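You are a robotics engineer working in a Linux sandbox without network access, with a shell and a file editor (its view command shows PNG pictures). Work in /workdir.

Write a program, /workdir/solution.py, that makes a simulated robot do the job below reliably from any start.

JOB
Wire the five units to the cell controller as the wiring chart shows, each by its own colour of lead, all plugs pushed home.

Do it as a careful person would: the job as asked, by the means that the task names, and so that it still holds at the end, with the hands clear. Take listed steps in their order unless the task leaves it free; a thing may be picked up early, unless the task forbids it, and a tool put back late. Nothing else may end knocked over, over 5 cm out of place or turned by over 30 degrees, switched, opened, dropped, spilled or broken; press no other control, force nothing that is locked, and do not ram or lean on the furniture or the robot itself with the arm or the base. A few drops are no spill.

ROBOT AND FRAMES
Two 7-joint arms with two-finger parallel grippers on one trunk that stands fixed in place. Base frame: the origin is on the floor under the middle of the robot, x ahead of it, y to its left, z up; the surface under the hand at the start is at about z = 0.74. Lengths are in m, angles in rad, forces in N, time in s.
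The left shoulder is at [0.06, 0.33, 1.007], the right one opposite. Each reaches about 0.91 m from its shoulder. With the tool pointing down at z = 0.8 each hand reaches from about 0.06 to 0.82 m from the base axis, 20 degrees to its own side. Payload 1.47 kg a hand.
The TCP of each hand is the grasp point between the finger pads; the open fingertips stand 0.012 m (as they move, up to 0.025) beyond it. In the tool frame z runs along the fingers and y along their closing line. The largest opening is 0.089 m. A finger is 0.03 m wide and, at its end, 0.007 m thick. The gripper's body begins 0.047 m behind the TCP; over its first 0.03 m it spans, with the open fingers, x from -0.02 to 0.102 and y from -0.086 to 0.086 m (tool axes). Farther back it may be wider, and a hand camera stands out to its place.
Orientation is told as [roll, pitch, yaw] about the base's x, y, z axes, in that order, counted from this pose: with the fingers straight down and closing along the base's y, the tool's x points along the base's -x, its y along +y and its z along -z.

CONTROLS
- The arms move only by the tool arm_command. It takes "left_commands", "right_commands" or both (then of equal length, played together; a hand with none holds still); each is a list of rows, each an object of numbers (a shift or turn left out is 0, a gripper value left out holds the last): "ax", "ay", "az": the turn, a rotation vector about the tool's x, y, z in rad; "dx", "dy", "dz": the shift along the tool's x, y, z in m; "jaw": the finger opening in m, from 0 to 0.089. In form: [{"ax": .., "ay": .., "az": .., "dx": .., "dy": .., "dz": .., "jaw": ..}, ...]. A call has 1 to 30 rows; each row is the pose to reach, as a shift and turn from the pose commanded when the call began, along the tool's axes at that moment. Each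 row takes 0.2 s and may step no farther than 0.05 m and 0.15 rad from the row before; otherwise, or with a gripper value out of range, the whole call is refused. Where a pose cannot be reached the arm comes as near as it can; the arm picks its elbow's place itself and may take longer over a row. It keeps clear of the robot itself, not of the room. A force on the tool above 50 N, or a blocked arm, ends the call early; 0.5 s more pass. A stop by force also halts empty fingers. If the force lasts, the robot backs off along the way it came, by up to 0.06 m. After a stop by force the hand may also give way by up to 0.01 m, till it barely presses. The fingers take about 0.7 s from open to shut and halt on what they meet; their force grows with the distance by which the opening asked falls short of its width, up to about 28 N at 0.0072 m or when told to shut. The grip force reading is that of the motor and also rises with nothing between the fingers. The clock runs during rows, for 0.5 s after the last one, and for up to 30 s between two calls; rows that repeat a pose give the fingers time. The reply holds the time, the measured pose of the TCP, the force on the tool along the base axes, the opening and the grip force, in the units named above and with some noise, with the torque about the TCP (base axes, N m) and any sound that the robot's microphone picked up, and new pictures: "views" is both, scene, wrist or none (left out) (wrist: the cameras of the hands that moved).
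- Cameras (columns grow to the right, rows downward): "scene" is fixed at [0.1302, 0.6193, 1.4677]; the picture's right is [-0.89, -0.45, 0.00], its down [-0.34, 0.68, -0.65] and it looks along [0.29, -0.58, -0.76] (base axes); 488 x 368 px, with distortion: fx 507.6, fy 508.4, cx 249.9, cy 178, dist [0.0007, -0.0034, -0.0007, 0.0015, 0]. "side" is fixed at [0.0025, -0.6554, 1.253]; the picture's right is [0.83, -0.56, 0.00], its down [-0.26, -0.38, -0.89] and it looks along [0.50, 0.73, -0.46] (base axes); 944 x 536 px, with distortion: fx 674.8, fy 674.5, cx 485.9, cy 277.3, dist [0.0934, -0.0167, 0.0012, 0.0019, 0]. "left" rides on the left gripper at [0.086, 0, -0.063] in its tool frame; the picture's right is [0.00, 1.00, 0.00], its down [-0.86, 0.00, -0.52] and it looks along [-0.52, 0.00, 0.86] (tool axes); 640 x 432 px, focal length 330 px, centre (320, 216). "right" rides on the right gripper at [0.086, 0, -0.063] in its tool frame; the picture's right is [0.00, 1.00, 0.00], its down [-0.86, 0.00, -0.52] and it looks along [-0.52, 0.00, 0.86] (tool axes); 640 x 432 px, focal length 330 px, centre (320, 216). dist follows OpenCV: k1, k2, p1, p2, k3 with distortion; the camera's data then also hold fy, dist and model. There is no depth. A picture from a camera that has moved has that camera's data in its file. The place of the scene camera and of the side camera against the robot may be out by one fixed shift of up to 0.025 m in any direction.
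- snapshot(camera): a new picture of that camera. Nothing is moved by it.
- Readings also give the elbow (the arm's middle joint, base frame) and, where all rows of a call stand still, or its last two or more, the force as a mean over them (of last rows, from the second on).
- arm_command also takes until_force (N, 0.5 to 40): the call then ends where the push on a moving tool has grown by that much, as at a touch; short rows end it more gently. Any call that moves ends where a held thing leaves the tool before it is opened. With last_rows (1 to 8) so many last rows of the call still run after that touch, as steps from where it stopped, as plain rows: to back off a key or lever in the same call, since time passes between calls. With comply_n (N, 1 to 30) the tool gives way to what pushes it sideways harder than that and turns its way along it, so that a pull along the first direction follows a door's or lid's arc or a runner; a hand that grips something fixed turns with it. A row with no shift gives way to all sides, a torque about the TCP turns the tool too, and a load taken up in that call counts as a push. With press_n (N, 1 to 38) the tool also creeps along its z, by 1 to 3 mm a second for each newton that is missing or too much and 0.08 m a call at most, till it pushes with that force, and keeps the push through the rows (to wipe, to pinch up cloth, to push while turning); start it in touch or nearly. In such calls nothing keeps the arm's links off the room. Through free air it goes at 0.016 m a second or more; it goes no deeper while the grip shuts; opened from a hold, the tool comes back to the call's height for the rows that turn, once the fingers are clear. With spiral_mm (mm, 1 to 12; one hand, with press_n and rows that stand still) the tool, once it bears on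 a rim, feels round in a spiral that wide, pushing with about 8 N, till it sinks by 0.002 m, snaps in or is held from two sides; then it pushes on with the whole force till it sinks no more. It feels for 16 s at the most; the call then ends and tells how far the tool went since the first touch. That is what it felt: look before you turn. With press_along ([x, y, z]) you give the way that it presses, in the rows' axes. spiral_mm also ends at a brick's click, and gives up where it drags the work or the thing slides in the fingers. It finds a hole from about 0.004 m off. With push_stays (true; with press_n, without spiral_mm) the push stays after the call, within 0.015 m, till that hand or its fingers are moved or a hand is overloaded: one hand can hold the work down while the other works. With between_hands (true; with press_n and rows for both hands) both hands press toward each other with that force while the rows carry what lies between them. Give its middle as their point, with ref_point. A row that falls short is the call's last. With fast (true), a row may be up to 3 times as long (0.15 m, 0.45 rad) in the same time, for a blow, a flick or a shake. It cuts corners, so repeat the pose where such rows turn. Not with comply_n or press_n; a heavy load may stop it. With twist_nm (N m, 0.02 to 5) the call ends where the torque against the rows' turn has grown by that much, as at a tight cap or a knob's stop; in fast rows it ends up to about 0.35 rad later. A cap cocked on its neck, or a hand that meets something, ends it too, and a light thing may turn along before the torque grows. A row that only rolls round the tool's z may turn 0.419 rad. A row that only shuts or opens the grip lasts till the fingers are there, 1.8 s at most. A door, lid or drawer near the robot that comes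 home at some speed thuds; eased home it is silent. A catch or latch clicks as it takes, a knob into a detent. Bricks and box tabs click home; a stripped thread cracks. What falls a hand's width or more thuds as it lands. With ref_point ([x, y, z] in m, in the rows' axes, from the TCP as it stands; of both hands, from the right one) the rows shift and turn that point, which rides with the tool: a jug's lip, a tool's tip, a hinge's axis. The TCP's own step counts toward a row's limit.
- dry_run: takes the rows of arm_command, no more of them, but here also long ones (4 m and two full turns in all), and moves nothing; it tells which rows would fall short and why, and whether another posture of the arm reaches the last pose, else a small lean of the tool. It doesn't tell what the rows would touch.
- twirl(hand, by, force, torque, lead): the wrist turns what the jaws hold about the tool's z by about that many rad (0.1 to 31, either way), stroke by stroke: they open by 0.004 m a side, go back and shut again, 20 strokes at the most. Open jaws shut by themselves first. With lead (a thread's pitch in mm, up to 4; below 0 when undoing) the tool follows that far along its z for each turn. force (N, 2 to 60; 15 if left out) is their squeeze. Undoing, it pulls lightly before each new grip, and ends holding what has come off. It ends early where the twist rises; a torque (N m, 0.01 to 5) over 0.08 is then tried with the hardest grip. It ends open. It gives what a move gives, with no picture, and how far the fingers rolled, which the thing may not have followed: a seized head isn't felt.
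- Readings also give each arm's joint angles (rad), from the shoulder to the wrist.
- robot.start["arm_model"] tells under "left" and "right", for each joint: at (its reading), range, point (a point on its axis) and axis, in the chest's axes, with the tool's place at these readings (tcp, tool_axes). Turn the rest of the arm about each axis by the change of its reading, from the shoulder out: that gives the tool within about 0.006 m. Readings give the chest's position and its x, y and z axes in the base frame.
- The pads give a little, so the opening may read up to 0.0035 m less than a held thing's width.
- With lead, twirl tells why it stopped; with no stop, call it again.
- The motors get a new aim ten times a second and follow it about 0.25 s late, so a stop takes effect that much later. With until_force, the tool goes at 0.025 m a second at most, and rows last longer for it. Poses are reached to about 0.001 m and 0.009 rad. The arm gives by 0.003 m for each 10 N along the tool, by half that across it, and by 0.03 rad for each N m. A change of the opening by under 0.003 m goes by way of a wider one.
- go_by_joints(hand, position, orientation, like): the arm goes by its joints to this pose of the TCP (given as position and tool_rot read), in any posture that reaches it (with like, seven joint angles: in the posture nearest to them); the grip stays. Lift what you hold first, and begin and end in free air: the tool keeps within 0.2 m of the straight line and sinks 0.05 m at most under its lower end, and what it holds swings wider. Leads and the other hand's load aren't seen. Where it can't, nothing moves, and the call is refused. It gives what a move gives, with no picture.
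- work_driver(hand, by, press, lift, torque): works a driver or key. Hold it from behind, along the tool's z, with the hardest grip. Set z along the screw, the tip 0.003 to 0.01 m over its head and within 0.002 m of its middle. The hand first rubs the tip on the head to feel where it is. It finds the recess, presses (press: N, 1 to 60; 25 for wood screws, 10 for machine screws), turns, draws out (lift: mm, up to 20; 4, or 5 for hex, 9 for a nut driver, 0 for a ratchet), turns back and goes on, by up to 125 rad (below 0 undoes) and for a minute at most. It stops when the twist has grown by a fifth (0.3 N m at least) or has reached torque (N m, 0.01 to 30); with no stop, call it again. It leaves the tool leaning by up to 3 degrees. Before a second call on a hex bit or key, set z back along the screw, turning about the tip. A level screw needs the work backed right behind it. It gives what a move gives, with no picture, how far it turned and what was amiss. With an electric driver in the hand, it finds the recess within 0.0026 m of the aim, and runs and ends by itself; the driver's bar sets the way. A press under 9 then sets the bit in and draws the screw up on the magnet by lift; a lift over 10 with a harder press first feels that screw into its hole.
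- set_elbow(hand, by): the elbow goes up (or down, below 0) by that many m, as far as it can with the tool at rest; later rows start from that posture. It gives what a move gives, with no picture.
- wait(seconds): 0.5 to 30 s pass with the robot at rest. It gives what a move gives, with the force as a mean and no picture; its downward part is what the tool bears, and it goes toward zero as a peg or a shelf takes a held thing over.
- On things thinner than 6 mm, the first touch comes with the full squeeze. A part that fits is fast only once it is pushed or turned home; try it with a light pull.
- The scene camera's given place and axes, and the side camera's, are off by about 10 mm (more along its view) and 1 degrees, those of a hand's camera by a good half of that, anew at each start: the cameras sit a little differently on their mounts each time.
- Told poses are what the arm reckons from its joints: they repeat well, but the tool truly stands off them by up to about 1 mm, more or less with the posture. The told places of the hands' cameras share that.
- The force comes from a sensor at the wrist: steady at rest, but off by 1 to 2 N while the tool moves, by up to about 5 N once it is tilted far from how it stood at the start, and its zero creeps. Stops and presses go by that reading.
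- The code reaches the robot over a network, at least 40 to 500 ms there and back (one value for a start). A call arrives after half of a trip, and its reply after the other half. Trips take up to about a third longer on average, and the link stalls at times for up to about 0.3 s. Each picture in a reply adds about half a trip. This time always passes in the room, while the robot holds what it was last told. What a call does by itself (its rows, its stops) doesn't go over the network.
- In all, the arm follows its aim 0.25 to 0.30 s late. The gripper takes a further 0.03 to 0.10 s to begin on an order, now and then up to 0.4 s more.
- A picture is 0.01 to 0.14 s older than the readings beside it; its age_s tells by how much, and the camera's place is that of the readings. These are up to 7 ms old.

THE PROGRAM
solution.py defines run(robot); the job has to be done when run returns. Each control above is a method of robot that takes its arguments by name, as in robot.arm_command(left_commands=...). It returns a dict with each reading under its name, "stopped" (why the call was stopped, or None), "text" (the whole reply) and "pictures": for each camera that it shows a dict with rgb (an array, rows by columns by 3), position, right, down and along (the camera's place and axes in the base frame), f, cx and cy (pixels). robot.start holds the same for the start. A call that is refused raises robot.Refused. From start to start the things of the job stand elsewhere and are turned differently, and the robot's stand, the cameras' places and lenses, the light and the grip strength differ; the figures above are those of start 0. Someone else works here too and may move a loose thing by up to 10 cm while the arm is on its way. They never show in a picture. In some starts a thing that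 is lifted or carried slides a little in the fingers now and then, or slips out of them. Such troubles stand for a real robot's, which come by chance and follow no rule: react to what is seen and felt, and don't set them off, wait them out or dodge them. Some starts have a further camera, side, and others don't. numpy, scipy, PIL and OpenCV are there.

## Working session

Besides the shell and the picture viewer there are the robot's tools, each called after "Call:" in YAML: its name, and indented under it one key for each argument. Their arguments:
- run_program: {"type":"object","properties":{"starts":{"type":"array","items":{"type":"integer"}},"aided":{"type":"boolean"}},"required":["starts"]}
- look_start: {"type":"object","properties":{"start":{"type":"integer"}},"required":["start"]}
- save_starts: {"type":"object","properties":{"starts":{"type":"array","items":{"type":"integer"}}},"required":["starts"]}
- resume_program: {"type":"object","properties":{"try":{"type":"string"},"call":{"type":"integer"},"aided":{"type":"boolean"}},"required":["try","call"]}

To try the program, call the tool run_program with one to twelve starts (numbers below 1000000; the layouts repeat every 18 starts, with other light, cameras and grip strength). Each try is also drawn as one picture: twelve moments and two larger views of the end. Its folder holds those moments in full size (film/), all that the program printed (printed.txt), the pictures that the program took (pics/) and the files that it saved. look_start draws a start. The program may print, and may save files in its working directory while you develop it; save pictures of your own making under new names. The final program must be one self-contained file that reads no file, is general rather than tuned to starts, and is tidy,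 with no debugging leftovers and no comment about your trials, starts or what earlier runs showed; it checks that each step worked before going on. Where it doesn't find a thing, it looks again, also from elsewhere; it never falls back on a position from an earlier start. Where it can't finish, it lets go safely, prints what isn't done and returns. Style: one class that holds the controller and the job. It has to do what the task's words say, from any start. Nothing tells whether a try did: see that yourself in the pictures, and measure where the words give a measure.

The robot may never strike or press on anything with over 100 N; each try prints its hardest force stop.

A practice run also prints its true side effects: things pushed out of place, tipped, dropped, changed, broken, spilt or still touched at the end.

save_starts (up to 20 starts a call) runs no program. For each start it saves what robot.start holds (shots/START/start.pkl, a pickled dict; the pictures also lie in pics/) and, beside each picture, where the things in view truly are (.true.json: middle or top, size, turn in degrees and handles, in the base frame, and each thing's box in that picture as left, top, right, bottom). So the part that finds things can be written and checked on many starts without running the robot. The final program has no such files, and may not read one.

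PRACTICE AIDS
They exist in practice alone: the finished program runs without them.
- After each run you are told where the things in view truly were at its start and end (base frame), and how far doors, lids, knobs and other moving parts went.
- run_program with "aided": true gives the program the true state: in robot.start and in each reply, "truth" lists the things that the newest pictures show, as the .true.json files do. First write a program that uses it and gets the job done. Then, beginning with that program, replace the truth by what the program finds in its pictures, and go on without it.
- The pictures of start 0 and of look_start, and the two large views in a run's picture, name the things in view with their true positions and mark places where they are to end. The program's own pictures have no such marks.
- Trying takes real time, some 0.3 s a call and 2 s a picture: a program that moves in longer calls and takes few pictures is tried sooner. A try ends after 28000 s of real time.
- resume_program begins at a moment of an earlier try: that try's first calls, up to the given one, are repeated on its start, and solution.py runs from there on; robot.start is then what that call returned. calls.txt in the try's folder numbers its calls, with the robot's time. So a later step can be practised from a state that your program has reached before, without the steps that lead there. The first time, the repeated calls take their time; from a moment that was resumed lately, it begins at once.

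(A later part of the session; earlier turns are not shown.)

```bash
cd /workdir && cat src/2_motion.py src/3_survey.py src/5_table.py
```

```text
class Wiring:
    """The controller of both arms, and the job."""

    def __init__(self, robot):
        self.robot = robot
        self.state = robot.start
        self.aim = {hand: np.zeros(6) for hand in HANDS}
        self.aim = {hand: self.pose(hand) for hand in HANDS}
        self.mount = {hand: np.zeros(6) for hand in HANDS}
        self.held = {}
        self.sockets = []
        self.leads = []
        self.heights = {}
        self.misses = []
        self.in_work = None
        self.edge, self.ends = -np.inf, (-np.inf, np.inf)

    # ---------------------------------------------------------------- moving

    def pose(self, hand):
        """The measured pose of a hand."""
        pose = np.r_[self.state[hand + "_position"], self.state[hand + "_tool_rot"]]
        pose[:3] += TIP * tool_axes(pose)[:, 2]
        pose[5] += 2 * np.pi * round((self.aim[hand][5] - pose[5]) / (2 * np.pi))
        return pose

    def force(self, hand):
        return np.array(self.state[hand + "_force"], float)

    def rows(self, hand, path, jaw=None):
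        """Poses as rows, which count from the pose that is commanded now."""
        start = tool_axes(self.aim[hand])
        rows = []
        for pose in path:
            axes = tool_axes(pose)
            shift = start.T @ (pose[:3] - self.aim[hand][:3] - TIP * (axes - start)[:, 2])
            values = np.r_[shift, Rotation.from_matrix(start.T @ axes).as_rotvec()]
            rows.append(dict(zip(("dx", "dy", "dz", "ax", "ay", "az"), values.tolist())))
            if jaw is not None:
                rows[-1]["jaw"] = jaw
        return rows

    def move(self, goals, jaw=None, touch=None, step=0.04, rest=0):
        """Move hands straight to their goals, stopping at a touch of that force. True if they arrive."""
        ways = {hand: np.asarray(goal, float) - self.aim[hand] for hand, goal in goals.items()}
        count = int(max(max(np.linalg.norm(way[:3]) / step, np.abs(way[3:]).sum() / 0.14)
                        for way in ways.values())) + 1
        shares = np.minimum(np.arange(1, count + rest + 1) / count, 1)[:, None]
        paths = {hand: self.aim[hand] + shares * way for hand, way in ways.items()}
        options = {"until_force": touch} if touch else {}
        for first in range(0, len(shares), 21):
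            parts = {hand: path[first:first + 21] for hand, path in paths.items()}
            rows = {hand + "_commands": self.rows(hand, part, jaw) for hand, part in parts.items()}
            self.state = self.robot.arm_command(**rows, **options)
            arrived = not self.state["stopped"]
            for hand, part in parts.items():
                miss = self.pose(hand) - part[-1]
                off = max(np.linalg.norm(miss[:3]) / 0.003, np.abs(miss[3:]).max() / 0.02)
                self.aim[hand] = self.pose(hand) if self.state["stopped"] or off > 1 else part[-1]
                arrived &= off < 3
            if not arrived:
                return False
        return True

    def settle(self, hand, goal, **options):
        """Move a hand in free air, then take out what its pose is still off by."""
        arrived = self.move({hand: goal}, rest=1, **options)
        miss = self.pose(hand) - goal
        if arrived and (np.abs(miss[:3]).max() > 0.0007 or np.abs(miss[3:]).max() > 0.01):
            self.aim[hand] = self.pose(hand)
            arrived = self.move({hand: goal}, rest=1)
        return arrived

    def feel(self, goals, force):
        """Move gently, going on after a stop for as long as that gains ground. True on arrival."""
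        for _ in range(5):
            before = np.array([self.pose(hand) for hand in goals])
            if self.move(goals, touch=force, step=0.02):
                return True
            gained = np.abs([self.pose(hand) for hand in goals] - before)[:, :3].max()
            if gained < 0.003 or not all(map(self.holds, self.held)):
                break
        return False

    def holds(self, hand):
        return self.state[hand + "_gripper_width"] > 0.011

    def grip(self, hand, jaw):
        """Set a hand's jaws, and tell their opening."""
        self.move({hand: self.aim[hand]}, jaw=jaw, rest=1)
        return self.state[hand + "_gripper_width"]

    def reaches(self, hand, path):
        """Whether the arm can go through these poses, from where it is."""
        poses = [self.aim[hand]]
        for goal in path:
            count = int(np.abs(goal - poses[-1])[3:].sum() / 0.7) + 1
            poses += list(np.linspace(poses[-1], goal, count + 1)[1:])
        try:
            reply = self.robot.dry_run(**{hand + "_commands": self.rows(hand, poses[1:])})
        except self.robot.Refused:
            return False
        return "every row is in reach" in reply["text"]

    def unwind(self, hand):
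        """Bring a raised hand to its home, in the posture from which it can turn outward."""
        home = np.array([0.36, 0.22 * HANDS[hand], 1.02, 0, 0, 0])
        try:
            self.state = self.robot.go_by_joints(hand=hand, position=home[:3].tolist(),
                                                 orientation=[0.0, 0.0, 0.0], like=POSTURE[hand])
        except self.robot.Refused:
            return
        self.aim[hand] = home
        self.aim[hand] = self.pose(hand)

    # --------------------------------------------------------------- cameras

    def view(self, hand):
        """A new picture from a hand's camera."""
        picture = self.robot.snapshot(camera=hand)["pictures"][hand]
        rgb = np.ascontiguousarray(picture["rgb"])
        view = Record(hand=hand, rgb=rgb, grey=cv2.cvtColor(rgb, cv2.COLOR_RGB2GRAY).astype(np.float32),
                      f=picture["f"], centre=np.array([picture["cx"], picture["cy"]]) - 0.5,
                      told_at=np.array(picture["position"]), pose=self.pose(hand),
                      told_axes=np.array([picture[name] for name in ("right", "down", "along")]).T)
        return self.mounted(view, self.mount[hand])

    @staticmethod
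    def mounted(view, mount):
        """Place a view by how its camera sits on its mount."""
        view.at = view.told_at + view.told_axes @ mount[:3]
        view.axes = view.told_axes @ Rotation.from_rotvec(mount[3:]).as_matrix()
        return view

    def views_from(self, stations, origin=(0.0, 0.0), hands=tuple(HANDS)):
        """Pictures from poses given for the left hand, counted from an origin; the right mirrors them."""
        views = []
        for station in stations:
            goals = {hand: shifted(np.array(station) * [1, HANDS[hand], 1, HANDS[hand], 1, HANDS[hand]], *origin)
                     for hand in hands}
            if not self.move(goals, jaw=OPEN, rest=1):
                for hand, goal in goals.items():
                    self.move({hand: goal}, rest=1)
            views += [self.view(hand) for hand in hands]
        return views

    # ---------------------------------------------------------------- survey

    def survey(self):
        """Find the sockets, and with their help how the cameras sit on their mounts."""
        views = self.views_from([(0.40, 0.14, 1.03, 0, -0.6, 0), (0.32, 0.22, 0.97, 0, -0.2, 0)])
        sightings = [socket for view in views for socket in find_sockets(view)]
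        seen = np.array([socket.at for socket in sightings])
        origin = np.median(seen[:, 0]), (seen[:, 1].min() + seen[:, 1].max()) / 2
        near = self.views_from([(-0.10, 0.15, 0.90, 0, -0.25, 0.6), (-0.10, 0.19, 0.90, 0, -0.25, -0.4),
                                (-0.09, 0.13, 0.87, 0, -0.4, 0), (-0.09, 0.24, 0.87, 0, -0.4, 0)], origin)
        views += near
        sightings += [socket for view in near for socket in find_sockets(view)]
        for _ in range(2):
            self.adjust(views, sightings)
        return views

    def adjust(self, views, sightings):
        """Fit the sockets' places and the cameras' mounts to all sightings together."""
        groups = []
        for socket in sightings:
            socket.at = cast(socket.view, socket.pixel, 2, SOCKET_Z)
            gaps = [np.linalg.norm((socket.at - group[0].at) * [0.5, 1, 1]) for group in groups]
            if gaps and min(gaps) < 0.023:
                groups[np.argmin(gaps)].append(socket)
            else:
                groups.append([socket])
        groups = [group for group in groups if len(group) > 1]

        def misfit(values):
            mounts = dict(zip(HANDS, values[:12].reshape(2, 6)))
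            places = values[12:].reshape(-1, 3)
            for view in views:
                self.mounted(view, mounts[view.hand])
            errors = [project(socket.view, place) - socket.pixel
                      for group, place in zip(groups, places) for socket in group]
            return np.r_[np.ravel(errors), values[:12] * np.tile([60] * 3 + [30] * 3, 2),
                         (places[:, 2] - SOCKET_Z) * 300]

        guess = np.r_[self.mount["left"], self.mount["right"], np.ravel([group[0].at for group in groups])]
        values = least_squares(misfit, guess, loss="soft_l1", f_scale=0.5).x
        misfit(values)
        self.mount = dict(zip(HANDS, values[:12].reshape(2, 6)))
        self.sockets = [Record(at=place, flat=np.mean([socket.flat for socket in group]) > 0.5, filled=False)
                        for group, place in zip(groups, values[12:].reshape(-1, 3))]
        self.sockets.sort(key=lambda socket: -socket.at[1])
        places = np.array([socket.at for socket in self.sockets])
        self.face, self.middle = np.median(places[:, 0]), places[[0, -1], 1].mean()
        for socket in self.sockets:
            socket.is_port = (np.abs(places[:, 1] - socket.at[1]) < 0.06).sum() > 1

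    # ---------------------------------------------------- the leads on the table

    def painted(self, view):
        """Mark in a view how much of each colour its pixels hold, and where that can be told."""
        image = cv2.GaussianBlur(view.rgb.astype(np.float32), (0, 0), 0.7)
        pixels = np.dstack(np.meshgrid(np.arange(image.shape[1]), np.arange(image.shape[0])))
        ground, front = cast(view, pixels, 2, TABLE), cast(view, pixels, 0, self.face)
        ahead = ground[..., 0] - self.face
        strip = (ahead < -0.005) & (ahead > -0.25) & (np.abs(ground[..., 1] - self.middle) < 0.58)
        grey = (ahead > -0.002) & (np.abs(front[..., 1] - self.middle) < 0.36) | ~self.on_table(ground, 0.002)
        lit = strip & (view.grey > 0.5 * np.percentile(view.grey, 80))
        tone, brightness = chroma(image, np.median(image[lit] if lit.any() else image.reshape(-1, 3), 0))
        plain = (lit & (np.linalg.norm(tone, axis=2) < 0.07)).astype(np.float32)[..., None]
        weighted = cv2.blur(cv2.blur(np.dstack([tone * plain, plain]), (61, 61)), (61, 61))
        tone -= weighted[..., :2] / (weighted[..., 2:] + 0.02)
        depth = np.linalg.norm(tone, axis=2)
        fingers = grown(~grown((brightness > 0.42) | (depth > 0.3), 2), 4)
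        view.cover = {}
        for colour, full in TONES.items():
            share = tone @ np.array(full, np.float32) / np.dot(full, full)
            pure = share * np.linalg.norm(full) > (0.75 if colour == "white" else 0.9) * depth
            view.cover[colour] = np.clip((share - 0.15) / 0.7, 0, 1) * pure * ~fingers
        view.cover["blue"] *= depth > 0.22
        view.cover["white"] *= ~grey & ~grown(depth > 0.28, 2)
        view.bare = (depth < 0.06) & ~fingers
        view.known = {}
        for colour in TONES:
            others = np.any([view.cover[name] > 0.5 for name in TONES if name != colour], 0)
            hidden = fingers | (grown(others, 1) & (view.cover[colour] < 0.5))
            view.known[colour] = ~(hidden | grey if colour == "white" else hidden)
        return view

    def on_table(self, points, margin):
        """Whether points lie over the table, that far from its edges."""
        x, y = points[..., 0], points[..., 1]
        return (x > self.edge + margin) & (y > self.ends[0] + margin) & (y < self.ends[1] - margin)

    def find_edges(self, views):
        """How far the bare table reaches toward the robot and to both sides."""
        points = self.grid(0)
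        bare = np.zeros(points.shape[:2], bool)
        for view in views:
            pixels = project(view, points)
            bare |= in_frame(view, pixels) & (sample(view.bare.astype(np.uint8), pixels) > 0)
        self.edge = points[bare.mean(1) > 0.3, 0, 0].min()
        across = points[0, bare.mean(0) > 0.25, 1]
        self.ends = across.min(), across.max()

    def grid(self, height):
        """The points of the map of the table, at a height over it."""
        x, y = np.mgrid[-0.32:0:CELL, -0.68:0.68:CELL]
        return np.dstack([self.face + x, self.middle + y, np.full_like(x, TABLE + height)])

    def slice_at(self, views, height):
        """For each colour, how surely all views show it at each point of the map at that height."""
        points = self.grid(height)
        covers = {colour: [] for colour in TONES}
        for view in views:
            pixels = project(view, points)
            framed = in_frame(view, pixels)
            for colour in TONES:
                cover = sample(np.where(view.known[colour], view.cover[colour], np.nan).astype(np.float32), pixels)
                covers[colour].append(np.where(framed, cover, np.nan))
        result = {}
        for colour, stack in covers.items():
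            count = np.isfinite(stack).sum(0)
            mean = np.nansum(stack, 0) / np.maximum(count, 1)
            least = np.nan_to_num(stack, nan=1.0).min(0)
            result[colour] = Record(mean=mean.astype(np.float32), least=least * (count > (height > LEVELS[0])))
        return result

    def find_plugs(self, views, slices, colour, flat):
        """The plugs of a colour that lie loose on the table or on other leads."""
        hints = []
        for height in LEVELS[1:-1:2]:
            scores = np.array([cv2.filter2D(slices[height][colour].mean, -1, kernel, borderType=cv2.BORDER_CONSTANT)
                               for _, kernel in plug_filters()])
            best = scores.max(0)
            for i, j in np.argwhere((best == ndimage.maximum_filter(best, 13)) & (best > 0.62)):
                hints.append((best[i, j] - 4 * height, self.grid(height)[i, j],
                              plug_filters()[scores[:, i, j].argmax()][0]))
        plugs, tried = [], []
        for _, at, heading in sorted(hints, key=lambda hint: -hint[0]):
            if len(tried) > 6 or any(np.linalg.norm((at - known)[:2]) < 0.02 for known in tried):
                continue
            tried.append(at)
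            fits = [fit_plug(views, colour, flat, np.r_[at, 0, 0, way], [0.01, 0.01, 0.004, 0, 0.06, 0.3])
                    for way in (heading, heading - np.pi)]
            plug = max(filter(None, fits), key=lambda fit: fit.match + 0.4 * tail_shown(views, fit), default=None)
            if plug and plug.match > 0.65 and plug.at[2] > TABLE + 0.003:
                level = fit_plug(views, colour, flat, np.r_[plug.at[:2], TABLE + PLUG_HALF[2], 0, 0, plug.heading],
                                 [0.005, 0.005, 0, 0, 0, 0.2])
                lies_level = level and level.match > plug.match - (0.08 if colour == "white" else 0.04)
                plugs.append(level if lies_level else plug)
        return sorted(plugs, key=lambda plug: -plug.match)

    def look(self, offset=0.0):
        """Find out how all leads lie, and whether the plugs that were put in are still there."""
        views = self.views_from(LOOKOUTS, (self.face, self.middle + offset))
        if np.isinf(self.edge):
            self.find_edges([self.painted(view) for view in views])
        views = [self.painted(view) for view in views]
        slices = {height: self.slice_at(views, height) for height in LEVELS}
        for lead in self.leads:
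            shown = np.array([slices[height][lead.colour].least for height in LEVELS])
            weights = shown * (shown > 0.25) + 1e-9
            self.heights[lead.colour] = np.tensordot(LEVELS, weights, 1) / weights.sum(0) * (shown.max(0) > 0.4)
            for socket in lead.sockets.values():
                socket.filled = socket.filled and not any(match_socket(view, socket.at) for view in views)
            seats = [socket.at - [PLUG_HALF[0], 0, 0] for socket in lead.sockets.values() if socket.filled]
            plugs = self.find_plugs(views, slices, lead.colour, lead.flat) if len(seats) < 2 else []
            lead.loose = [plug for plug in plugs if all(np.linalg.norm(plug.at - seat) > 0.02 for seat in seats)]
        self.tidy_maps()
        return views

    def tidy_maps(self):
        """Give each metal pin, which looks white, to its own lead, and wipe out specks."""
        for lead in self.leads:
            for plug in lead.loose[:2]:
                pin = plug.at + 0.021 * turn(*plug.pose[3:])[:, 0]
                distance = np.linalg.norm((self.grid(0) - pin)[..., :2], axis=2)
                if lead.colour != "white" and "white" in self.heights:
                    self.heights["white"][distance < 0.013] = 0
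                self.heights[lead.colour][distance < 0.005] = pin[2] - TABLE
        for heights in self.heights.values():
            pieces, count = ndimage.label(grown(heights > 0, 2))
            sizes = np.bincount(pieces[heights > 0], minlength=count + 1)
            heights[sizes[pieces] < 25] = 0

    def others(self, colour):
        """The map of the heights at which the leads of other colours lie."""
        return np.max([heights for name, heights in self.heights.items() if name != colour], 0)

    def read_map(self, chart, points):
        """A map's values under points."""
        cells = np.rint((points[..., :2] - self.grid(0)[0, 0, :2]) / CELL).astype(int)
        cells = np.clip(cells, 0, np.array(chart.shape) - 1)
        return chart[cells[..., 0], cells[..., 1]]

    def lies_on(self, upper, lower):
        """Whether one lead lies across another."""
        maps = [self.heights[lead.colour] for lead in (upper, lower)]
        crossings, count = ndimage.label(grown(maps[0] > 0, 1) & grown(maps[1] > 0, 1))
        for label in range(1, count + 1):
            around = grown(crossings == label, 3)
            top, bottom = [np.median(heights[around & (heights > 0)]) for heights in maps]
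            if top > bottom + 0.0012:
                return True
        return False
```

```bash
cd /workdir && cat src/6_hands.py src/7_job.py src/devbase.py src/exp3.py build.sh
```

```text
    # -------------------------------------------------------------- grasping

    def box_gap(self, pose):
        """How far the gripper keeps from the boxes and from what stands on them."""
        points = pose[:3] + gripper_skin() @ tool_axes(pose).T
        gaps = []
        for socket in self.sockets:
            x, y, z = (points - socket.at * [1, 1, 0] - TABLE * UP).T
            blocks = [(0, 0.031, 0.092)] if socket.is_port else [(0, 0.031, 0.07), (0.004, 0.026, 0.087),
                                                                 (0.013, 0.02, 0.115)]
            gaps += [np.max([front - x, np.abs(y) - half, z - top], 0).min() for front, half, top in blocks]
        return min(gaps)

    @staticmethod
    def wrist_gap(hand, wrist):
        """How far places of the wrist lie inside the arm's reach."""
        distance = np.linalg.norm(wrist - SHOULDER * [1, HANDS[hand], 1], axis=-1)
        return np.minimum(distance - REACH[0], REACH[1] - distance)

    def clutter(self, plug):
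        """What other leads put in the way of the fingers: a flat cable, a raised thing, a thing on top."""
        along, across = np.mgrid[-0.021:0.014:CELL, -0.022:0.023:CELL]
        points = plug.at + np.dstack([along, across, 0 * along]) @ turn(0, 0, plug.heading).T
        heights = self.read_map(self.others(plug.colour), points)
        beside = np.abs(across) > 0.009
        return [marks.sum() > 2 for marks in (beside & (heights > 0), beside & (heights > 0.007),
                                              ~beside & (heights > plug.at[2] - TABLE + 0.005))]

    def plan_grasp(self, hand, plug):
        """The pose that takes a plug by its sides, leaning no more than the boxes and the arm demand."""
        yaw = outward(hand, plug.heading)
        cable, raised, covered = self.clutter(plug)
        twist = 0.15 * max(0, abs(HANDS[hand] * yaw - 1.3) - 1.3)
        trouble = 0.45 * raised + 0.7 * covered + twist
        trouble += 0.35 * sum(np.linalg.norm(plug.at - place) < 0.015 for place in self.misses)
        grasps = []
        for roll in np.radians([0, 5, -5, 9, -9, 13, -13, 16, -16, 19, -19, 22, -22, 24, -24]):
            pose = np.r_[plug.at, roll, plug.pitch, yaw]
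            axes = tool_axes(pose)
            floor = max(0.0052, 0.018 * abs(np.sin(roll))) + 0.015 * abs(np.sin(plug.pitch))
            depth = min(0.004, (plug.at[2] - TABLE - floor) / -axes[2, 2])
            pose[:3] += axes @ [0.004, 0, depth]
            gap = self.box_gap(pose)
            reach = self.wrist_gap(hand, pose[:3] - WRIST * axes[:, 2])
            cost = abs(roll) * (1 + cable) + 60 * max(0, 0.004 - gap) + 8 * max(0, 0.02 - reach) + trouble
            easy = abs(roll) < (0.1 if plug.flat else 0.17) and abs(plug.pitch) < 0.2 and gap > 0.002
            if gap > -0.006 and reach > 0:
                grasps.append(Record(plug=plug, pose=pose, depth=depth, cost=cost, easy=easy and trouble < 0.3))
        return min(grasps, key=lambda grasp: grasp.cost - 0.1 * grasp.easy, default=None)

    def park(self, hand):
        """Take an empty hand out of the other's way."""
        self.move({hand: np.r_[self.face - 0.13, self.middle + 0.47 * HANDS[hand], 0.95, 0, 0, 0.8 * HANDS[hand]]})

    def pick_up(self, grasps):
        """Look at plugs from close by and grip them. True if all are held; else the hands are empty and raised."""
        if len(grasps) == 1:
            self.park(other(*grasps))
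        hovers = {hand: backed(grasp.pose, 0.085) for hand, grasp in grasps.items()}
        above = {hand: np.r_[hover[:2], CLEAR_Z, hover[3:]] for hand, hover in hovers.items()}
        for hand, grasp in grasps.items():
            if not self.reaches(hand, [above[hand], hovers[hand], grasp.pose]):
                self.misses.append(grasp.plug.at)
                return False
        ready = self.move(above, jaw=AROUND) and self.move(hovers, rest=1)
        if ready:
            grasps = {hand: self.second_look(hand, grasp) for hand, grasp in grasps.items()}
            ready = all(grasps.values())
        if ready and all(self.take(hand, grasps[hand]) for hand in sorted(grasps, key=lambda h: -grasps[h].cost)):
            return True
        for hand in grasps:
            self.let_go(hand)
        return False

    def second_look(self, hand, grasp):
        """A grasp set right by a picture from above it, or None if the plug is no longer there."""
        old = grasp.plug
        plug = fit_plug([self.painted(self.view(hand))], old.colour, old.flat, old.pose, [0.005, 0.005, 0, 0, 0, 0.2])
        if plug and plug.match > 0.65 and np.linalg.norm(plug.at - old.at) < 0.012:
            return self.plan_grasp(hand, plug)
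        self.misses.append(old.at)
        return None

    def take(self, hand, grasp):
        """Go down round a plug and grip it. True if it is held."""
        lean = abs(np.sin(grasp.pose[3]))
        over = shifted(backed(grasp.pose, 0.004), z=0.012)
        if self.move({hand: shifted(over, z=0.022)}) and self.settle(hand, over, touch=8):
            self.feel({hand: shifted(grasp.pose, z=-0.002 * lean)}, 5)
            short = self.pose(hand)[2] - grasp.pose[2]
            if short < 0.003 and 0.0125 < self.grip(hand, SHUT) < 0.0178:
                self.held[hand] = np.array([-0.004, 0, short - grasp.depth - 0.0005])
                return True
        self.misses.append(grasp.plug.at)
        return False

    def let_go(self, hand):
        """Open a hand a little and raise it clear of the leads and boxes."""
        self.held.pop(hand, None)
        self.grip(hand, AROUND)
        if self.aim[hand][2] < CARRY_Z:
            self.move({hand: backed(self.aim[hand], CARRY_Z - self.aim[hand][2])})
        if self.aim[hand][2] < CLEAR_Z:
            self.move({hand: shifted(self.aim[hand], -0.01, 0, CLEAR_Z - self.aim[hand][2])})

    def lift(self):
        """Raise the held plugs off the table, giving their cable a little slack."""
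        slack = 0.008 * (len(self.held) - 1)
        return self.feel({hand: shifted(backed(self.aim[hand], 0.065), y=-slack * HANDS[hand])
                          for hand in self.held}, 6)

    # ------------------------------------------------------------ laying down

    def awkwardness(self, hand, colour, spots):
        """How hard it would be for a hand to take a plug at these spots of the table."""
        room = self.read_map(ndimage.distance_transform_edt(self.others(colour) == 0) * CELL, spots)
        x, y = spots.T
        from_boxes = np.hypot(self.face - x, np.maximum(np.abs(y - self.middle) - 0.33, 0))
        from_edges = np.min([x - self.edge, y - self.ends[0], self.ends[1] - y], 0)
        reach = self.wrist_gap(hand, np.c_[spots, np.full(len(spots), TABLE + WRIST)])
        lacks = [(10, 0.04 - room), (12, 0.085 - from_boxes), (25, 0.04 - from_edges), (12, 0.03 - reach)]
        return sum(weight * np.maximum(lack, 0) for weight, lack in lacks)

    def lay_down(self, lead, far_end):
        """Put the held plugs of a lead where both its ends are easy to take, drawing a loose end along."""
        for hand in [hand for hand in self.held if self.grip(hand, SHUT) < 0.011]:
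            far_end = self.aim[hand][:2]
            self.let_go(hand)
            self.park(hand)
        if not self.held:
            return
        hand = next(iter(self.held))
        side, here = HANDS[hand], self.aim[hand][:2]
        spots = (np.mgrid[-0.24:-0.07:0.01, -0.64:0.64:0.015].reshape(2, -1).T + [self.face, self.middle])
        corners = np.c_[spots[:, 0], np.full(len(spots), here[1])]
        anchor = lead.sockets[other(hand)]
        if anchor.filled:
            ends = np.tile(anchor.at[:2] - [0.08, 0], (len(spots), 1))
            cost = 10 * np.abs(np.linalg.norm(spots - ends, axis=1) - 0.27)
        else:
            ends = spots - [0, 0.41 * side]
            if len(self.held) == 1:
                ends = np.tile(far_end, (len(spots), 1))
                for place in np.r_[np.linspace(here, corners, 5), np.linspace(corners, spots, 10)]:
                    span = np.linalg.norm(place - ends, axis=1, keepdims=True)
                    ends = ends + (place - ends) * np.maximum(1 - LEAD_SPAN / span, 0)
            cost = np.mean([self.awkwardness(other(hand), lead.colour, ends + jitter)
                            for jitter in ([0, 0], [0.015, 0], [-0.01, 0], [0, 0.02], [0, -0.02])], 0)
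            cost += 5 * np.maximum(0.41 - np.linalg.norm(spots - ends, axis=1), 0)
        headings = np.arctan2(*(spots - ends).T[::-1])
        cost += 3 * self.awkwardness(hand, lead.colour, spots) + 0.3 * np.linalg.norm(spots - here, axis=1)
        cost += 0.5 * np.maximum(np.abs(outward(hand, headings) - side * np.pi / 2) - 0.4, 0)
        best = cost.argmin()
        goals = {hand: np.r_[spots[best], CARRY_Z - 0.015, 0, 0, outward(hand, headings[best])]}
        if len(self.held) == 2:
            goals[other(hand)] = np.r_[ends[best], CARRY_Z - 0.015, 0, 0, -side * np.pi / 2]
        else:
            self.feel({hand: np.r_[corners[best], goals[hand][2:]]}, 6)
        self.feel(goals, 6)
        for hand in goals:
            if self.holds(hand):
                self.move({hand: np.r_[self.aim[hand][:2], TABLE + 0.03, self.aim[hand][3:]]}, step=0.02)
                self.feel({hand: np.r_[self.aim[hand][:2], TABLE + 0.0055, self.aim[hand][3:]]}, 3)
        for hand in goals:
            self.let_go(hand)

    # ------------------------------------------------------------- inserting

    def press(self, hand, force, **options):
        """Push toward the boxes with a force, the hand otherwise at rest. True if something snaps."""
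        along = tool_axes(self.aim[hand])[0].tolist()
        rows = {hand + "_commands": self.rows(hand, [self.aim[hand]] * 8)}
        self.state = self.robot.arm_command(**rows, press_n=force, press_along=along, **options)
        self.aim[hand] = self.pose(hand)
        return "snap" in str(self.state.get("heard"))

    def is_fast(self, hand):
        """Whether the held plug stays in its socket under a light pull."""
        before = self.pose(hand)[0]
        self.move({hand: shifted(self.aim[hand], -0.007)}, touch=3.5, step=0.002)
        return bool(self.state["stopped"]) and self.holds(hand) and before - self.pose(hand)[0] < 0.003

    def insert(self, hand, socket):
        """Push the held plug home in a socket and let go of it. True if it is home."""
        home = np.r_[socket.at - [PLUG_HALF[0], 0, 0] - self.held[hand] * [-1, 1, -1], 0, 0, 0]
        ready = shifted(home, -0.024)
        for width in (5, 8):
            if not (self.feel({hand: ready}, 8) and self.settle(hand, ready) and self.holds(hand)):
                break
            self.move({hand: home}, touch=5, step=0.008)
            snapped = self.press(hand, 17, spiral_mm=width)
            deep = self.pose(hand)[0] > home[0] - 0.003
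            if (snapped or deep) and self.is_fast(hand):
                socket.filled = True
                self.let_go(hand)
                return True
            self.move({hand: np.r_[ready[0], self.aim[hand][1:]]}, step=0.01)
        self.feel({hand: np.r_[self.face - 0.07, self.aim[hand][1], CARRY_Z, 0, 0, 0]}, 8)
        return False

    # ------------------------------------------------------------------ the job

    def wire(self, lead, grasps):
        """Take a lead by its loose plugs and put them in, the one nearer the middle first."""
        if not self.pick_up(grasps):
            return
        places = {hand: lead.sockets[hand].at[1] for hand in grasps}
        order = sorted(grasps, key=lambda hand: abs(places[hand] - self.middle))
        first, last = order[0], order[-1]
        waiting = dict(places)
        if first != last:
            waiting[last] = places[first] + HANDS[last] * max(0.24, abs(places[last] - places[first]))

        def before(y):
            return np.array([self.face - 0.07, y, CARRY_Z, 0, 0, 0])

        if self.lift() and self.feel({hand: before(y) for hand, y in waiting.items()}, 6):
            if self.insert(first, lead.sockets[first]) and first != last:
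                self.move({first: np.r_[self.face - 0.1, places[first] + 0.16 * HANDS[first], CLEAR_Z,
                                        0, 0, 0.3 * HANDS[first]]})
                if self.feel({last: before(places[last])}, 6):
                    self.insert(last, lead.sockets[last])
        if self.held:
            lead.setbacks += 1
            if len(self.held) == 1:
                self.park(other(*self.held))
            self.lay_down(lead, None)

    def shift(self, lead, grasps):
        """Take a lead by one plug and lay it where both plugs are easy to take."""
        (hand, grasp), = grasps.items()
        ends = [plug.at for plug in lead.loose if plug is not grasp.plug]
        ends.append(grasp.plug.at - LEAD_SPAN * turn(0, 0, grasp.plug.heading)[:, 0])
        lead.setbacks += 0.5
        if self.pick_up(grasps):
            self.lift()
            self.lay_down(lead, ends[0][:2])

    def plan(self, lead):
        """The next step for a lead, or None if none of its plugs can be taken."""
        hands = [hand for hand, socket in lead.sockets.items() if not socket.filled]
        plugs = lead.loose[:len(hands)]
        grasps = {(hand, index): self.plan_grasp(hand, plug) for hand in hands for index, plug in enumerate(plugs)}
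        for indices in itertools.permutations(range(len(plugs)), len(hands)):
            chosen = {hand: grasps[hand, index] for hand, index in zip(hands, indices)}
            if all(grasp and grasp.easy for grasp in chosen.values()):
                if len(hands) == 1 or chosen["left"].pose[1] - chosen["right"].pose[1] > 0.28:
                    return Record(act=self.wire, lead=lead, grasps=chosen, cost=0.0)
        steps = [Record(act=self.shift, lead=lead, grasps={hand: grasp}, cost=grasp.cost)
                 for (hand, _), grasp in grasps.items() if grasp]
        return min(steps, key=lambda step: step.cost, default=None)

    def next_step(self):
        """The step for the lead that is most in the way: on top of others, or nearest the boxes."""
        unfinished = [lead for lead in self.leads if not all(socket.filled for socket in lead.sockets.values())]

        def rank(step):
            buried = sum(self.lies_on(lead, step.lead) for lead in unfinished if lead is not step.lead)
            distance = self.face - np.mean([plug.at[0] for plug in step.lead.loose[:2]])
            return (0.5 * buried + 4 * distance + 2 * max(0, step.cost - 0.6)
                    + 0.4 * step.lead.setbacks - (step.lead is self.in_work))

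        return min(filter(None, map(self.plan, unfinished)), key=rank, default=None)

    def run(self):
        for hand in HANDS:
            self.unwind(hand)
        self.read_chart(self.survey())
        offsets = itertools.cycle((0.08, -0.08, 0.0))
        offset = 0.0
        for _ in range(self.ROUNDS):
            self.look(offset)
            if all(socket.filled for socket in self.sockets):
                break
            step = self.next_step()
            if step:
                self.in_work = step.lead
                step.act(step.lead, step.grasps)
            offset = 0.0 if step else next(offsets)



# ======================= DEV =======================
import pickle, time as _time
_LOG = open('log.txt', 'w')
def log(*a):
    print(*[np.round(x, 4).tolist() if isinstance(x, np.ndarray) else (round(x, 4) if isinstance(x, float) else x) for x in a], file=_LOG, flush=True)
class Spy:
    def __init__(s, robot):
        s._r = robot; s.start = robot.start; s.Refused = robot.Refused; s.truth = {}; s.n = 0; s.t = 0; s.last_truth=None
    def __getattr__(s, name):
        f = getattr(s._r, name)
        def call(**kw):
            s.n += 1
            try: r = f(**kw)
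            except s.Refused as e:
                log('   #%d' % s.n, name, 'REFUSED', str(e)[:200]); raise
            if r.get('truth'): s.last_truth = r['truth']
            if name == 'snapshot': return r
            if name == 'dry_run':
                log('   #%d dry' % s.n, r['text'][:230].replace('\n', ' ')); return r
            s.t = r['t']
            hs = [h for h in HANDS if h + '_commands' in kw or kw.get('hand') == h] or list(HANDS)
            o = {k: v for k, v in kw.items() if not k.endswith('_commands') and k not in ('like', 'position', 'orientation')}
            ex = {k: v for k, v in r.items() if not k.startswith(('left', 'right', 'chest', 'stops so')) and k not in ('t', 'text', 'stopped', 'truth', 'pictures')}
            def tip(h):
                p = np.r_[r[h + '_position'], r[h + '_tool_rot']]; p[:3] += TIP * tool_axes(p)[:, 2]
                return '%s(%.4f %.4f %.4f|%.2f %.2f %.2f)F%s w%.4f j7 %.2f' % (h[0], *p, r[h + '_force'], r[h + '_gripper_width'], r[h + '_joint angles'][6])
            log('   #%d t%.1f' % (s.n, r['t']), ' '.join(tip(h) for h in hs), o or '', (r['stopped'] or '')[:100], ex or '')
            return r
        return call
class DevBase(Wiring):
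    def __init__(s, robot):
        s.shots = []; s.tag = ''
        super().__init__(Spy(robot))
    def view(s, hand):
        v = super().view(hand)
        v.truth = s.robot.last_truth; v.n = s.robot.n
        ok, png = cv2.imencode('.png', v.rgb)
        s.shots.append(dict(tag=s.tag, n=v.n, hand=hand, png=png, f=v.f, centre=v.centre, told_at=v.told_at, told_axes=v.told_axes, pose=v.pose, truth=v.truth, jaw=s.state[hand + '_gripper_width']))
        return v
    def save(s):
        pickle.dump(dict(shots=s.shots, mount=s.mount, sockets=[(k.at, k.flat) for k in s.sockets]), open('shots.pkl', 'wb'))
MAP={'blue':(0,2),'green':(3,7),'yellow':(1,4),'white':(5,9),'red':(6,8)}
class Dev(DevBase):
    ROUNDS=14
    def fmt(s,c,at,h,t): return '%s(%.0f,%.0f,%.0f h%.0f p%.0f)'%(c[0],(s.face-at[0])*1000,(at[1]-s.middle)*1000,(at[2]-TABLE)*1000,(np.degrees(h)+180)%360-180,t)
    def tshow(s,views,c=None):
        L=[]
        for v in views:
            for t in v.truth or []:
                if 'plug' in t['name'] and c in(None,t['name'].split()[0]) and all(q['name']!=t['name'] or np.linalg.norm(np.subtract(q['centre'],t['centre']))>0.008 for q in L): L.append(t)
        if L: log('  TRUTH',' '.join(s.fmt(t['name'],t['centre'],np.radians(t['yaw']+90),t['tilt']-90) for t in sorted(L,key=lambda t:(t['name'],-t['centre'][1]))))
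    if not hasattr(Wiring,'read_chart'):
      def read_chart(s,views):
        s.leads=[Record(colour=c,sockets=dict(zip(HANDS,[s.sockets[k] for k in ks])),flat=c=='blue',loose=[],setbacks=0) for c,ks in MAP.items()]
    def survey(s):
        s.tag='survey'; r=super().survey(); log('  SOCKETS',len(s.sockets),s.face,s.middle); return r
    def look(s,*a):
        s.tag='look'; V=super().look(*a); s.tshow(V)
        log('  FOUND',' '.join(s.fmt(p.colour,p.at,p.heading,np.degrees(p.pitch))+'%.2f'%p.match for l in sorted(s.leads,key=lambda l:l.colour) for p in sorted(l.loose,key=lambda p:-p.at[1])),'filled',''.join(str(int(k.filled)) for k in s.sockets),'over',[a.colour[0]+b.colour[0] for a in s.leads for b in s.leads if a is not b and a.loose and b.loose and s.lies_on(a,b)])
        return V
    def next_step(s):
        st=super().next_step()
        if st: log('== t%.0f'%s.robot.t,st.act.__name__,st.lead.colour,' '.join('%s roll %.0f cost %.2f'%(h,np.degrees(g.pose[3]),g.cost) for h,g in st.grasps.items()),[(s.fmt(p.colour,p.at,p.heading,0)[:9],''.join(str(int(x)) for x in s.clutter(p))) for p in st.lead.loose])
        else: log('== no step')
        return st
    def second_look(s,h,g):
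        s.tag='above'; r=super().second_look(h,g)
        log('  SECOND',h,r and ((r.plug.at-g.plug.at)*1000).round(1).tolist(),r and '%.2f'%r.plug.match); return r
    def take(s,h,g):
        r=super().take(h,g); log('  TAKE',h,r,s.state[h+'_gripper_width'],s.held.get(h)); return r
    def lay_down(s,*a):
        log('  LAY'); return super().lay_down(*a)
    def insert(s,h,k):
        s.sock=k; r=super().insert(h,k); log('  INSERT',h,r); return r
    def settle(s,h,goal,**o):
        r=super().settle(h,goal,**o)
        if h in s.held and s.robot.start.get('truth') is not None:
            s.tag='pre'; v=s.view(h); s.tshow([v],s.in_work.colour); log('  socket',((s.sock.at-[s.face,s.middle,TABLE])*1000).round(1))
        return r
def run(robot):
    d = Dev(robot)
    try: d.run()
    except Exception:
        import traceback; log(traceback.format_exc()); print('CRASH')
    finally: d.save()
    print('filled',''.join(str(int(k.filled)) for k in d.sockets))
#!/bin/bash
# usage: build.sh [experiment]   (no argument: the final program)
cd /workdir/src
if [ -z "$1" ]; then cat [0-8]_*.py 9_run.py > ../solution.py; else cat [0-8]_*.py devbase.py "$1" > ../solution.py; fi
cat [0-8]_*.py > ../dev/core.py
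python3 -m py_compile ../solution.py && wc -l ../solution.py
```

```bash
cd /workdir && ls runs && cat sm.sh lg.sh && grep -E "TRUTH|FOUND|==|TAKE|SECOND|INSERT|LAY" runs/011_start7/log.txt | cut -c1-420
```

```text
002_start1
003_start0
004_start0
004_start1
004_start10
004_start15
004_start4
004_start8
005_start0
006_start0
007_start0
008_start11
008_start15
008_start4
008_start7
009_start15
009_start7
011_start0
011_start10
011_start11
011_start12
011_start14
011_start7
#!/bin/bash
# one-line summaries of the steps of runs
for d in "$@"; do echo -n "$(basename $d): "; grep -v '^   #' $d/log.txt | awk '/^==/{printf "\n  %s %s %s", $2,$3,$4; for(i=5;i<=NF;i++) if($i=="roll") printf " %s%s", substr($(i-1),1,1),$(i+1)} /TAKE.*False/{printf " TAKEFAIL-%s(%s)",$2,$4} /SECOND.*None/{printf " GONE-%s",$2} /INSERT/{printf " %s",($3=="True"?"ok":"INSFAIL-"$2)} /Traceback/{printf " CRASH"} /LAY/{printf " lay"}' | tr -d '\n'; echo; done
#!/bin/bash
# compact view of a log
sed -e "s/stopped in row \([0-9]*\) (\(.\)[a-z]* hand): the force on the tool changed by as much.*/TOUCH-\2/" -e "s/'press_along': \[[^]]*\], //" -e "s/{'until_force': \([0-9.]*\)}/u\1/" -e 's/^   //' -e 's/-0\.00\b/0/g; s/\b0\.00\b/0/g; s/\b0\.\([0-9]\)/.\1/g; s/, /,/g' "$1" | cut -c1-${2:-220}
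  TRUTH b(246,278,7 h90 p0) b(247,-155,7 h-90 p0) g(136,355,7 h88 p0) g(150,-74,7 h-92 p0) r(99,158,7 h86 p0) r(130,-270,7 h-94 p0) w(66,351,7 h93 p0) w(44,-78,7 h-87 p0) y(192,255,7 h87 p0) y(214,-174,7 h-93 p0)
  FOUND b(246,275,7 h89 p0)0.91 b(246,-153,7 h-90 p0)0.90 g(136,353,7 h88 p0)0.88 g(150,-74,7 h-92 p0)0.87 r(99,157,7 h86 p0)0.89 r(130,-270,7 h-94 p0)0.89 w(66,350,7 h92 p0)0.94 w(43,-78,7 h-87 p0)0.90 y(192,253,7 h87 p0)0.94 y(213,-174,7 h-93 p0)0.91 filled 0000000000 over []
== t44 shift white left roll 0 cost 0.05 [('w(66,350,', '000'), ('w(43,-78,', '000')]
  SECOND left [0.0, -0.2, 0.0] 0.94
  TAKE left True 0.015 [-0.004, 0.0, -0.0034]
  LAY
  TRUTH b(246,278,7 h90 p0) b(247,-155,7 h-90 p0) g(136,355,7 h88 p0) g(150,-74,7 h-92 p0) r(99,158,7 h86 p0) r(130,-270,7 h-94 p0) w(171,446,7 h103 p0) w(73,30,8 h-74 p-4) y(192,255,7 h87 p0) y(214,-174,7 h-93 p0)
  FOUND b(245,275,7 h89 p0)0.90 b(246,-154,7 h-90 p0)0.89 g(136,353,7 h88 p0)0.92 g(150,-74,7 h-93 p0)0.87 r(99,158,7 h87 p0)0.71 r(130,-270,7 h-94 p0)0.89 w(171,445,7 h103 p0)0.94 w(73,29,7 h-75 p0)0.87 y(192,253,7 h87 p0)0.93 y(213,-174,7 h-93 p0)0.91 filled 0000000000 over ['gw', 'wg', 'wr']
== t103 wire white left roll 0 cost 0.00 right roll 0 cost 0.00 [('w(171,445', '000'), ('w(73,29,7', '000')]
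  SECOND left [-0.2, -0.8, 0.0] 0.94
  SECOND right [-0.7, 0.7, 0.0] 0.91
  TAKE left True 0.0153 [-0.004, 0.0, -0.0027]
  TAKE right True 0.015 [-0.004, 0.0, -0.0027]
  TRUTH w(38,-18,40 h0 p0) w(64,-296,89 h0 p-4)
  INSERT left True
  TRUTH w(16,-18,41 h0 p-2) w(38,-297,41 h0 p-4)
  INSERT right True
  TRUTH b(246,278,7 h90 p0) b(247,-155,7 h-90 p0) g(136,355,7 h88 p0) g(150,-74,7 h-92 p0) r(99,158,7 h86 p0) r(130,-270,7 h-94 p0) w(16,-18,41 h0 p-2) w(15,-297,40 h0 p-1) y(192,255,7 h87 p0) y(214,-174,7 h-93 p0)
  FOUND b(246,275,7 h90 p0)0.91 b(246,-154,7 h-90 p0)0.90 g(135,354,7 h88 p0)0.89 g(150,-74,7 h-93 p0)0.88 r(99,158,7 h86 p0)0.90 r(130,-270,7 h-95 p0)0.90 y(192,253,7 h87 p0)0.93 y(214,-174,7 h-93 p0)0.91 filled 0000010001 over []
== t202 shift red left roll 0 cost 0.00 [('r(99,158,', '000'), ('r(130,-27', '110')]
  SECOND left [0.2, -1.4, 0.0] 0.94
  TAKE left True 0.0153 [-0.004, 0.0, -0.0022]
  LAY
  TRUTH b(246,278,7 h90 p0) b(247,-155,7 h-90 p0) g(136,355,7 h88 p0) g(150,-74,7 h-92 p0) r(79,446,7 h86 p0) r(102,18,7 h-93 p0) w(16,-18,41 h0 p-2) w(15,-297,40 h0 p-1) y(192,255,7 h87 p0) y(214,-174,7 h-93 p0)
  FOUND b(246,275,7 h89 p0)0.91 b(246,-154,7 h-90 p0)0.89 g(135,354,7 h88 p0)0.88 g(150,-74,7 h-92 p0)0.87 r(79,444,7 h85 p0)0.89 r(102,18,7 h-92 p0)0.88 y(192,253,7 h87 p0)0.93 y(213,-174,7 h-93 p0)0.91 filled 0000010001 over []
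== t260 wire red left roll 0 cost 0.00 right roll 0 cost 0.00 [('r(79,444,', '000'), ('r(102,18,', '000')]
  SECOND left [-0.2, -0.3, 0.0] 0.94
  SECOND right [-0.5, 1.1, 0.0] 0.93
  TAKE left True 0.0153 [-0.004, 0.0, -0.0032]
  TAKE right True 0.0153 [-0.004, 0.0, -0.0027]
  TRUTH r(37,-64,39 h0 p0) r(65,-304,87 h0 p0)
  INSERT left True
  TRUTH r(16,-63,41 h-1 p-2) r(36,-221,39 h0 p0)
  INSERT right True
  TRUTH b(246,278,7 h90 p0) b(247,-155,7 h-90 p0) g(136,355,7 h88 p0) g(150,-74,7 h-92 p0) r(16,-63,41 h-1 p-2) r(16,-222,41 h0 p-3) w(16,-18,41 h0 p-2) w(15,-297,40 h0 p-1) y(192,255,7 h87 p0) y(214,-174,7 h-93 p0)
  FOUND b(246,275,7 h89 p0)0.91 b(246,-154,7 h-90 p0)0.90 g(136,354,7 h88 p0)0.89 g(150,-74,7 h-92 p0)0.82 y(192,253,7 h87 p0)0.93 y(214,-174,7 h-93 p0)0.91 filled 0000011011 over []
== t370 shift green left roll 0 cost 0.00 [('g(136,354', '000'), ('g(150,-74', '111')]
  SECOND left [-0.1, -0.6, 0.0] 0.93
  TAKE left True 0.0153 [-0.004, 0.0, -0.0023]
  LAY
  TRUTH b(246,278,7 h90 p0) b(247,-155,7 h-90 p0) g(120,446,7 h87 p0) g(142,18,7 h-93 p0) r(16,-63,41 h-1 p-2) r(16,-222,41 h0 p-3) w(16,-18,41 h0 p-2) w(15,-297,40 h0 p-1) y(192,255,7 h87 p0) y(214,-174,7 h-93 p0)
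  FOUND b(246,275,7 h89 p0)0.91 b(247,-154,7 h-90 p0)0.90 g(119,444,7 h84 p0)0.88 g(142,18,7 h-92 p0)0.86 y(192,253,7 h87 p0)0.93 y(214,-174,7 h-93 p0)0.91 filled 0000011011 over []
== t420 wire green left roll 0 cost 0.00 right roll 0 cost 0.00 [('g(119,444', '000'), ('g(142,18,', '000')]
  SECOND left [-0.2, -0.2, 0.0] 0.94
  SECOND right [-0.4, 1.5, 0.0] 0.93
  TAKE left True 0.0153 [-0.004, 0.0, -0.0021]
  TAKE right True 0.0153 [-0.004, 0.0, -0.0027]
  TRUTH g(38,73,39 h0 p0) g(64,-166,87 h0 p0)
  INSERT left True
  TRUTH g(16,74,41 h0 p-3) g(37,-146,40 h0 p0)
  INSERT right True
  TRUTH b(246,278,7 h90 p0) b(247,-155,7 h-90 p0) g(16,74,41 h0 p-2) g(15,-147,41 h0 p-2) r(16,-63,41 h-1 p-2) r(16,-222,41 h0 p-2) w(16,-18,41 h0 p-2) w(15,-297,40 h0 p-1) y(192,255,7 h87 p0) y(214,-174,7 h-93 p0)
  FOUND b(245,275,7 h89 p0)0.91 b(246,-154,7 h-90 p0)0.89 y(192,253,7 h87 p0)0.93 y(214,-174,7 h-93 p0)0.91 filled 0001011111 over []
== t512 wire yellow left roll 0 cost 0.00 right roll 0 cost 0.08 [('y(192,253', '000'), ('y(214,-17', '000')]
  SECOND left [0.1, -0.7, 0.0] 0.95
  SECOND right [-0.8, 0.4, 0.0] 0.94
  TAKE right False 0.0218 None
  TRUTH b(246,278,7 h90 p0) b(247,-155,7 h-90 p0) g(16,74,41 h0 p-2) g(15,-147,41 h0 p-2) r(16,-63,41 h-1 p-2) r(16,-222,41 h0 p-2) w(16,-18,41 h0 p-2) w(15,-297,40 h0 p-1) y(192,255,7 h87 p0) y(214,-174,7 h-93 p0)
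  FOUND b(246,275,7 h89 p0)0.91 b(246,-154,7 h-90 p0)0.90 y(192,253,7 h87 p0)0.93 y(213,-174,7 h-93 p0)0.91 filled 0001011111 over []
== t543 shift yellow left roll 0 cost 0.00 [('y(192,253', '000'), ('y(213,-17', '000')]
  SECOND left [0.1, -0.9, 0.0] 0.95
  TAKE left True 0.015 [-0.004, 0.0, -0.0028]
  LAY
  TRUTH b(246,278,7 h90 p0) b(247,-155,7 h-90 p0) g(16,74,41 h0 p-2) g(15,-147,41 h0 p-2) r(16,-63,41 h-1 p-2) r(16,-222,41 h0 p-2) w(16,-18,41 h0 p-2) w(15,-297,40 h0 p-1) y(168,506,7 h86 p0) y(192,79,7 h-93 p0)
  FOUND b(246,275,7 h89 p0)0.91 b(247,-154,7 h-90 p0)0.90 y(168,505,7 h86 p0)0.95 y(191,79,7 h-93 p0)0.90 filled 0001011111 over []
== t600 wire yellow left roll 0 cost 0.00 right roll 0 cost 0.00 [('y(168,505', '000'), ('y(191,79,', '000')]
  TRUTH b(246,278,7 h90 p0) b(247,-155,7 h-90 p0) g(16,74,41 h0 p-2) g(15,-147,41 h0 p-2) r(16,-63,41 h-1 p-2) r(16,-222,41 h0 p-2) w(16,-18,41 h0 p-2) w(15,-297,40 h0 p-1) y(168,506,7 h86 p0) y(192,79,7 h-93 p0)
  FOUND b(246,275,7 h89 p0)0.91 b(247,-154,7 h-90 p0)0.90 y(168,505,7 h86 p0)0.95 y(191,79,7 h-93 p0)0.90 filled 0001011111 over []
== t615 shift yellow left roll 0 cost 0.00 [('y(168,505', '000'), ('y(191,79,', '000')]
  SECOND left [-0.0, -0.3, 0.0] 0.95
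  TAKE left True 0.0153 [-0.004, 0.0, -0.003]
  LAY
  TRUTH b(246,278,7 h90 p0) b(247,-155,7 h-90 p0) g(16,74,41 h0 p-2) g(15,-147,41 h0 p-2) r(16,-63,41 h-1 p-2) r(16,-222,41 h0 p-2) w(16,-18,41 h0 p-2) w(15,-297,40 h0 p-1) y(169,506,7 h87 p0) y(191,79,7 h-93 p0)
  FOUND b(246,275,7 h89 p0)0.91 b(246,-154,7 h-90 p0)0.90 y(169,505,7 h87 p0)0.95 y(191,79,7 h-93 p0)0.90 filled 0001011111 over []
== t661 shift yellow left roll 0 cost 0.00 [('y(169,505', '000'), ('y(191,79,', '000')]
  SECOND left [-0.2, -0.3, 0.0] 0.95
  TAKE left True 0.015 [-0.004, 0.0, -0.003]
  LAY
  TRUTH b(246,278,7 h90 p0) b(247,-155,7 h-90 p0) g(16,74,41 h0 p-2) g(15,-147,41 h0 p-2) r(16,-63,41 h-1 p-2) r(16,-222,41 h0 p-2) w(16,-18,41 h0 p-2) w(15,-297,40 h0 p-1) y(170,506,7 h87 p0) y(192,79,7 h-93 p0)
  FOUND b(246,275,7 h89 p0)0.91 b(247,-154,7 h-90 p0)0.90 y(170,504,7 h87 p0)0.95 y(191,78,7 h-93 p0)0.90 filled 0001011111 over []
== t706 shift yellow left roll 0 cost 0.00 [('y(170,504', '000'), ('y(191,78,', '000')]
  SECOND left [0.2, -0.2, 0.0] 0.96
  TAKE left True 0.015 [-0.004, 0.0, -0.0026]
  LAY
  TRUTH b(246,278,7 h90 p0) b(247,-155,7 h-90 p0) g(16,74,41 h0 p-2) g(15,-147,41 h0 p-2) r(16,-63,41 h-1 p-2) r(16,-222,41 h0 p-2) w(16,-18,41 h0 p-2) w(15,-297,40 h0 p-1) y(169,506,7 h87 p0) y(191,78,7 h-93 p0)
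  FOUND b(246,275,7 h90 p0)0.91 b(247,-154,7 h-90 p0)0.90 y(169,504,7 h87 p0)0.95 y(191,78,7 h-93 p0)0.90 filled 0001011111 over []
== t755 shift yellow left roll 0 cost 0.00 [('y(169,504', '000'), ('y(191,78,', '000')]
  SECOND left [-0.4, -0.5, 0.0] 0.95
  TAKE left True 0.0153 [-0.004, 0.0, -0.0028]
  LAY
  TRUTH b(246,278,7 h90 p0) b(247,-155,7 h-90 p0) g(16,74,41 h0 p-2) g(15,-147,41 h0 p-2) r(16,-63,41 h-1 p-2) r(16,-222,41 h0 p-2) w(16,-18,41 h0 p-2) w(15,-297,40 h0 p-1) y(170,506,8 h87 p0) y(191,79,7 h-93 p0)
  FOUND b(245,275,7 h89 p0)0.91 b(246,-154,7 h-90 p0)0.90 y(169,504,7 h87 p0)0.95 y(191,79,7 h-93 p0)0.90 filled 0001011111 over []
== t800 shift yellow left roll 0 cost 0.00 [('y(169,504', '000'), ('y(191,79,', '000')]
  SECOND left [-0.1, 0.1, 0.0] 0.96
  TAKE left True 0.0153 [-0.004, 0.0, -0.0029]
  LAY
```

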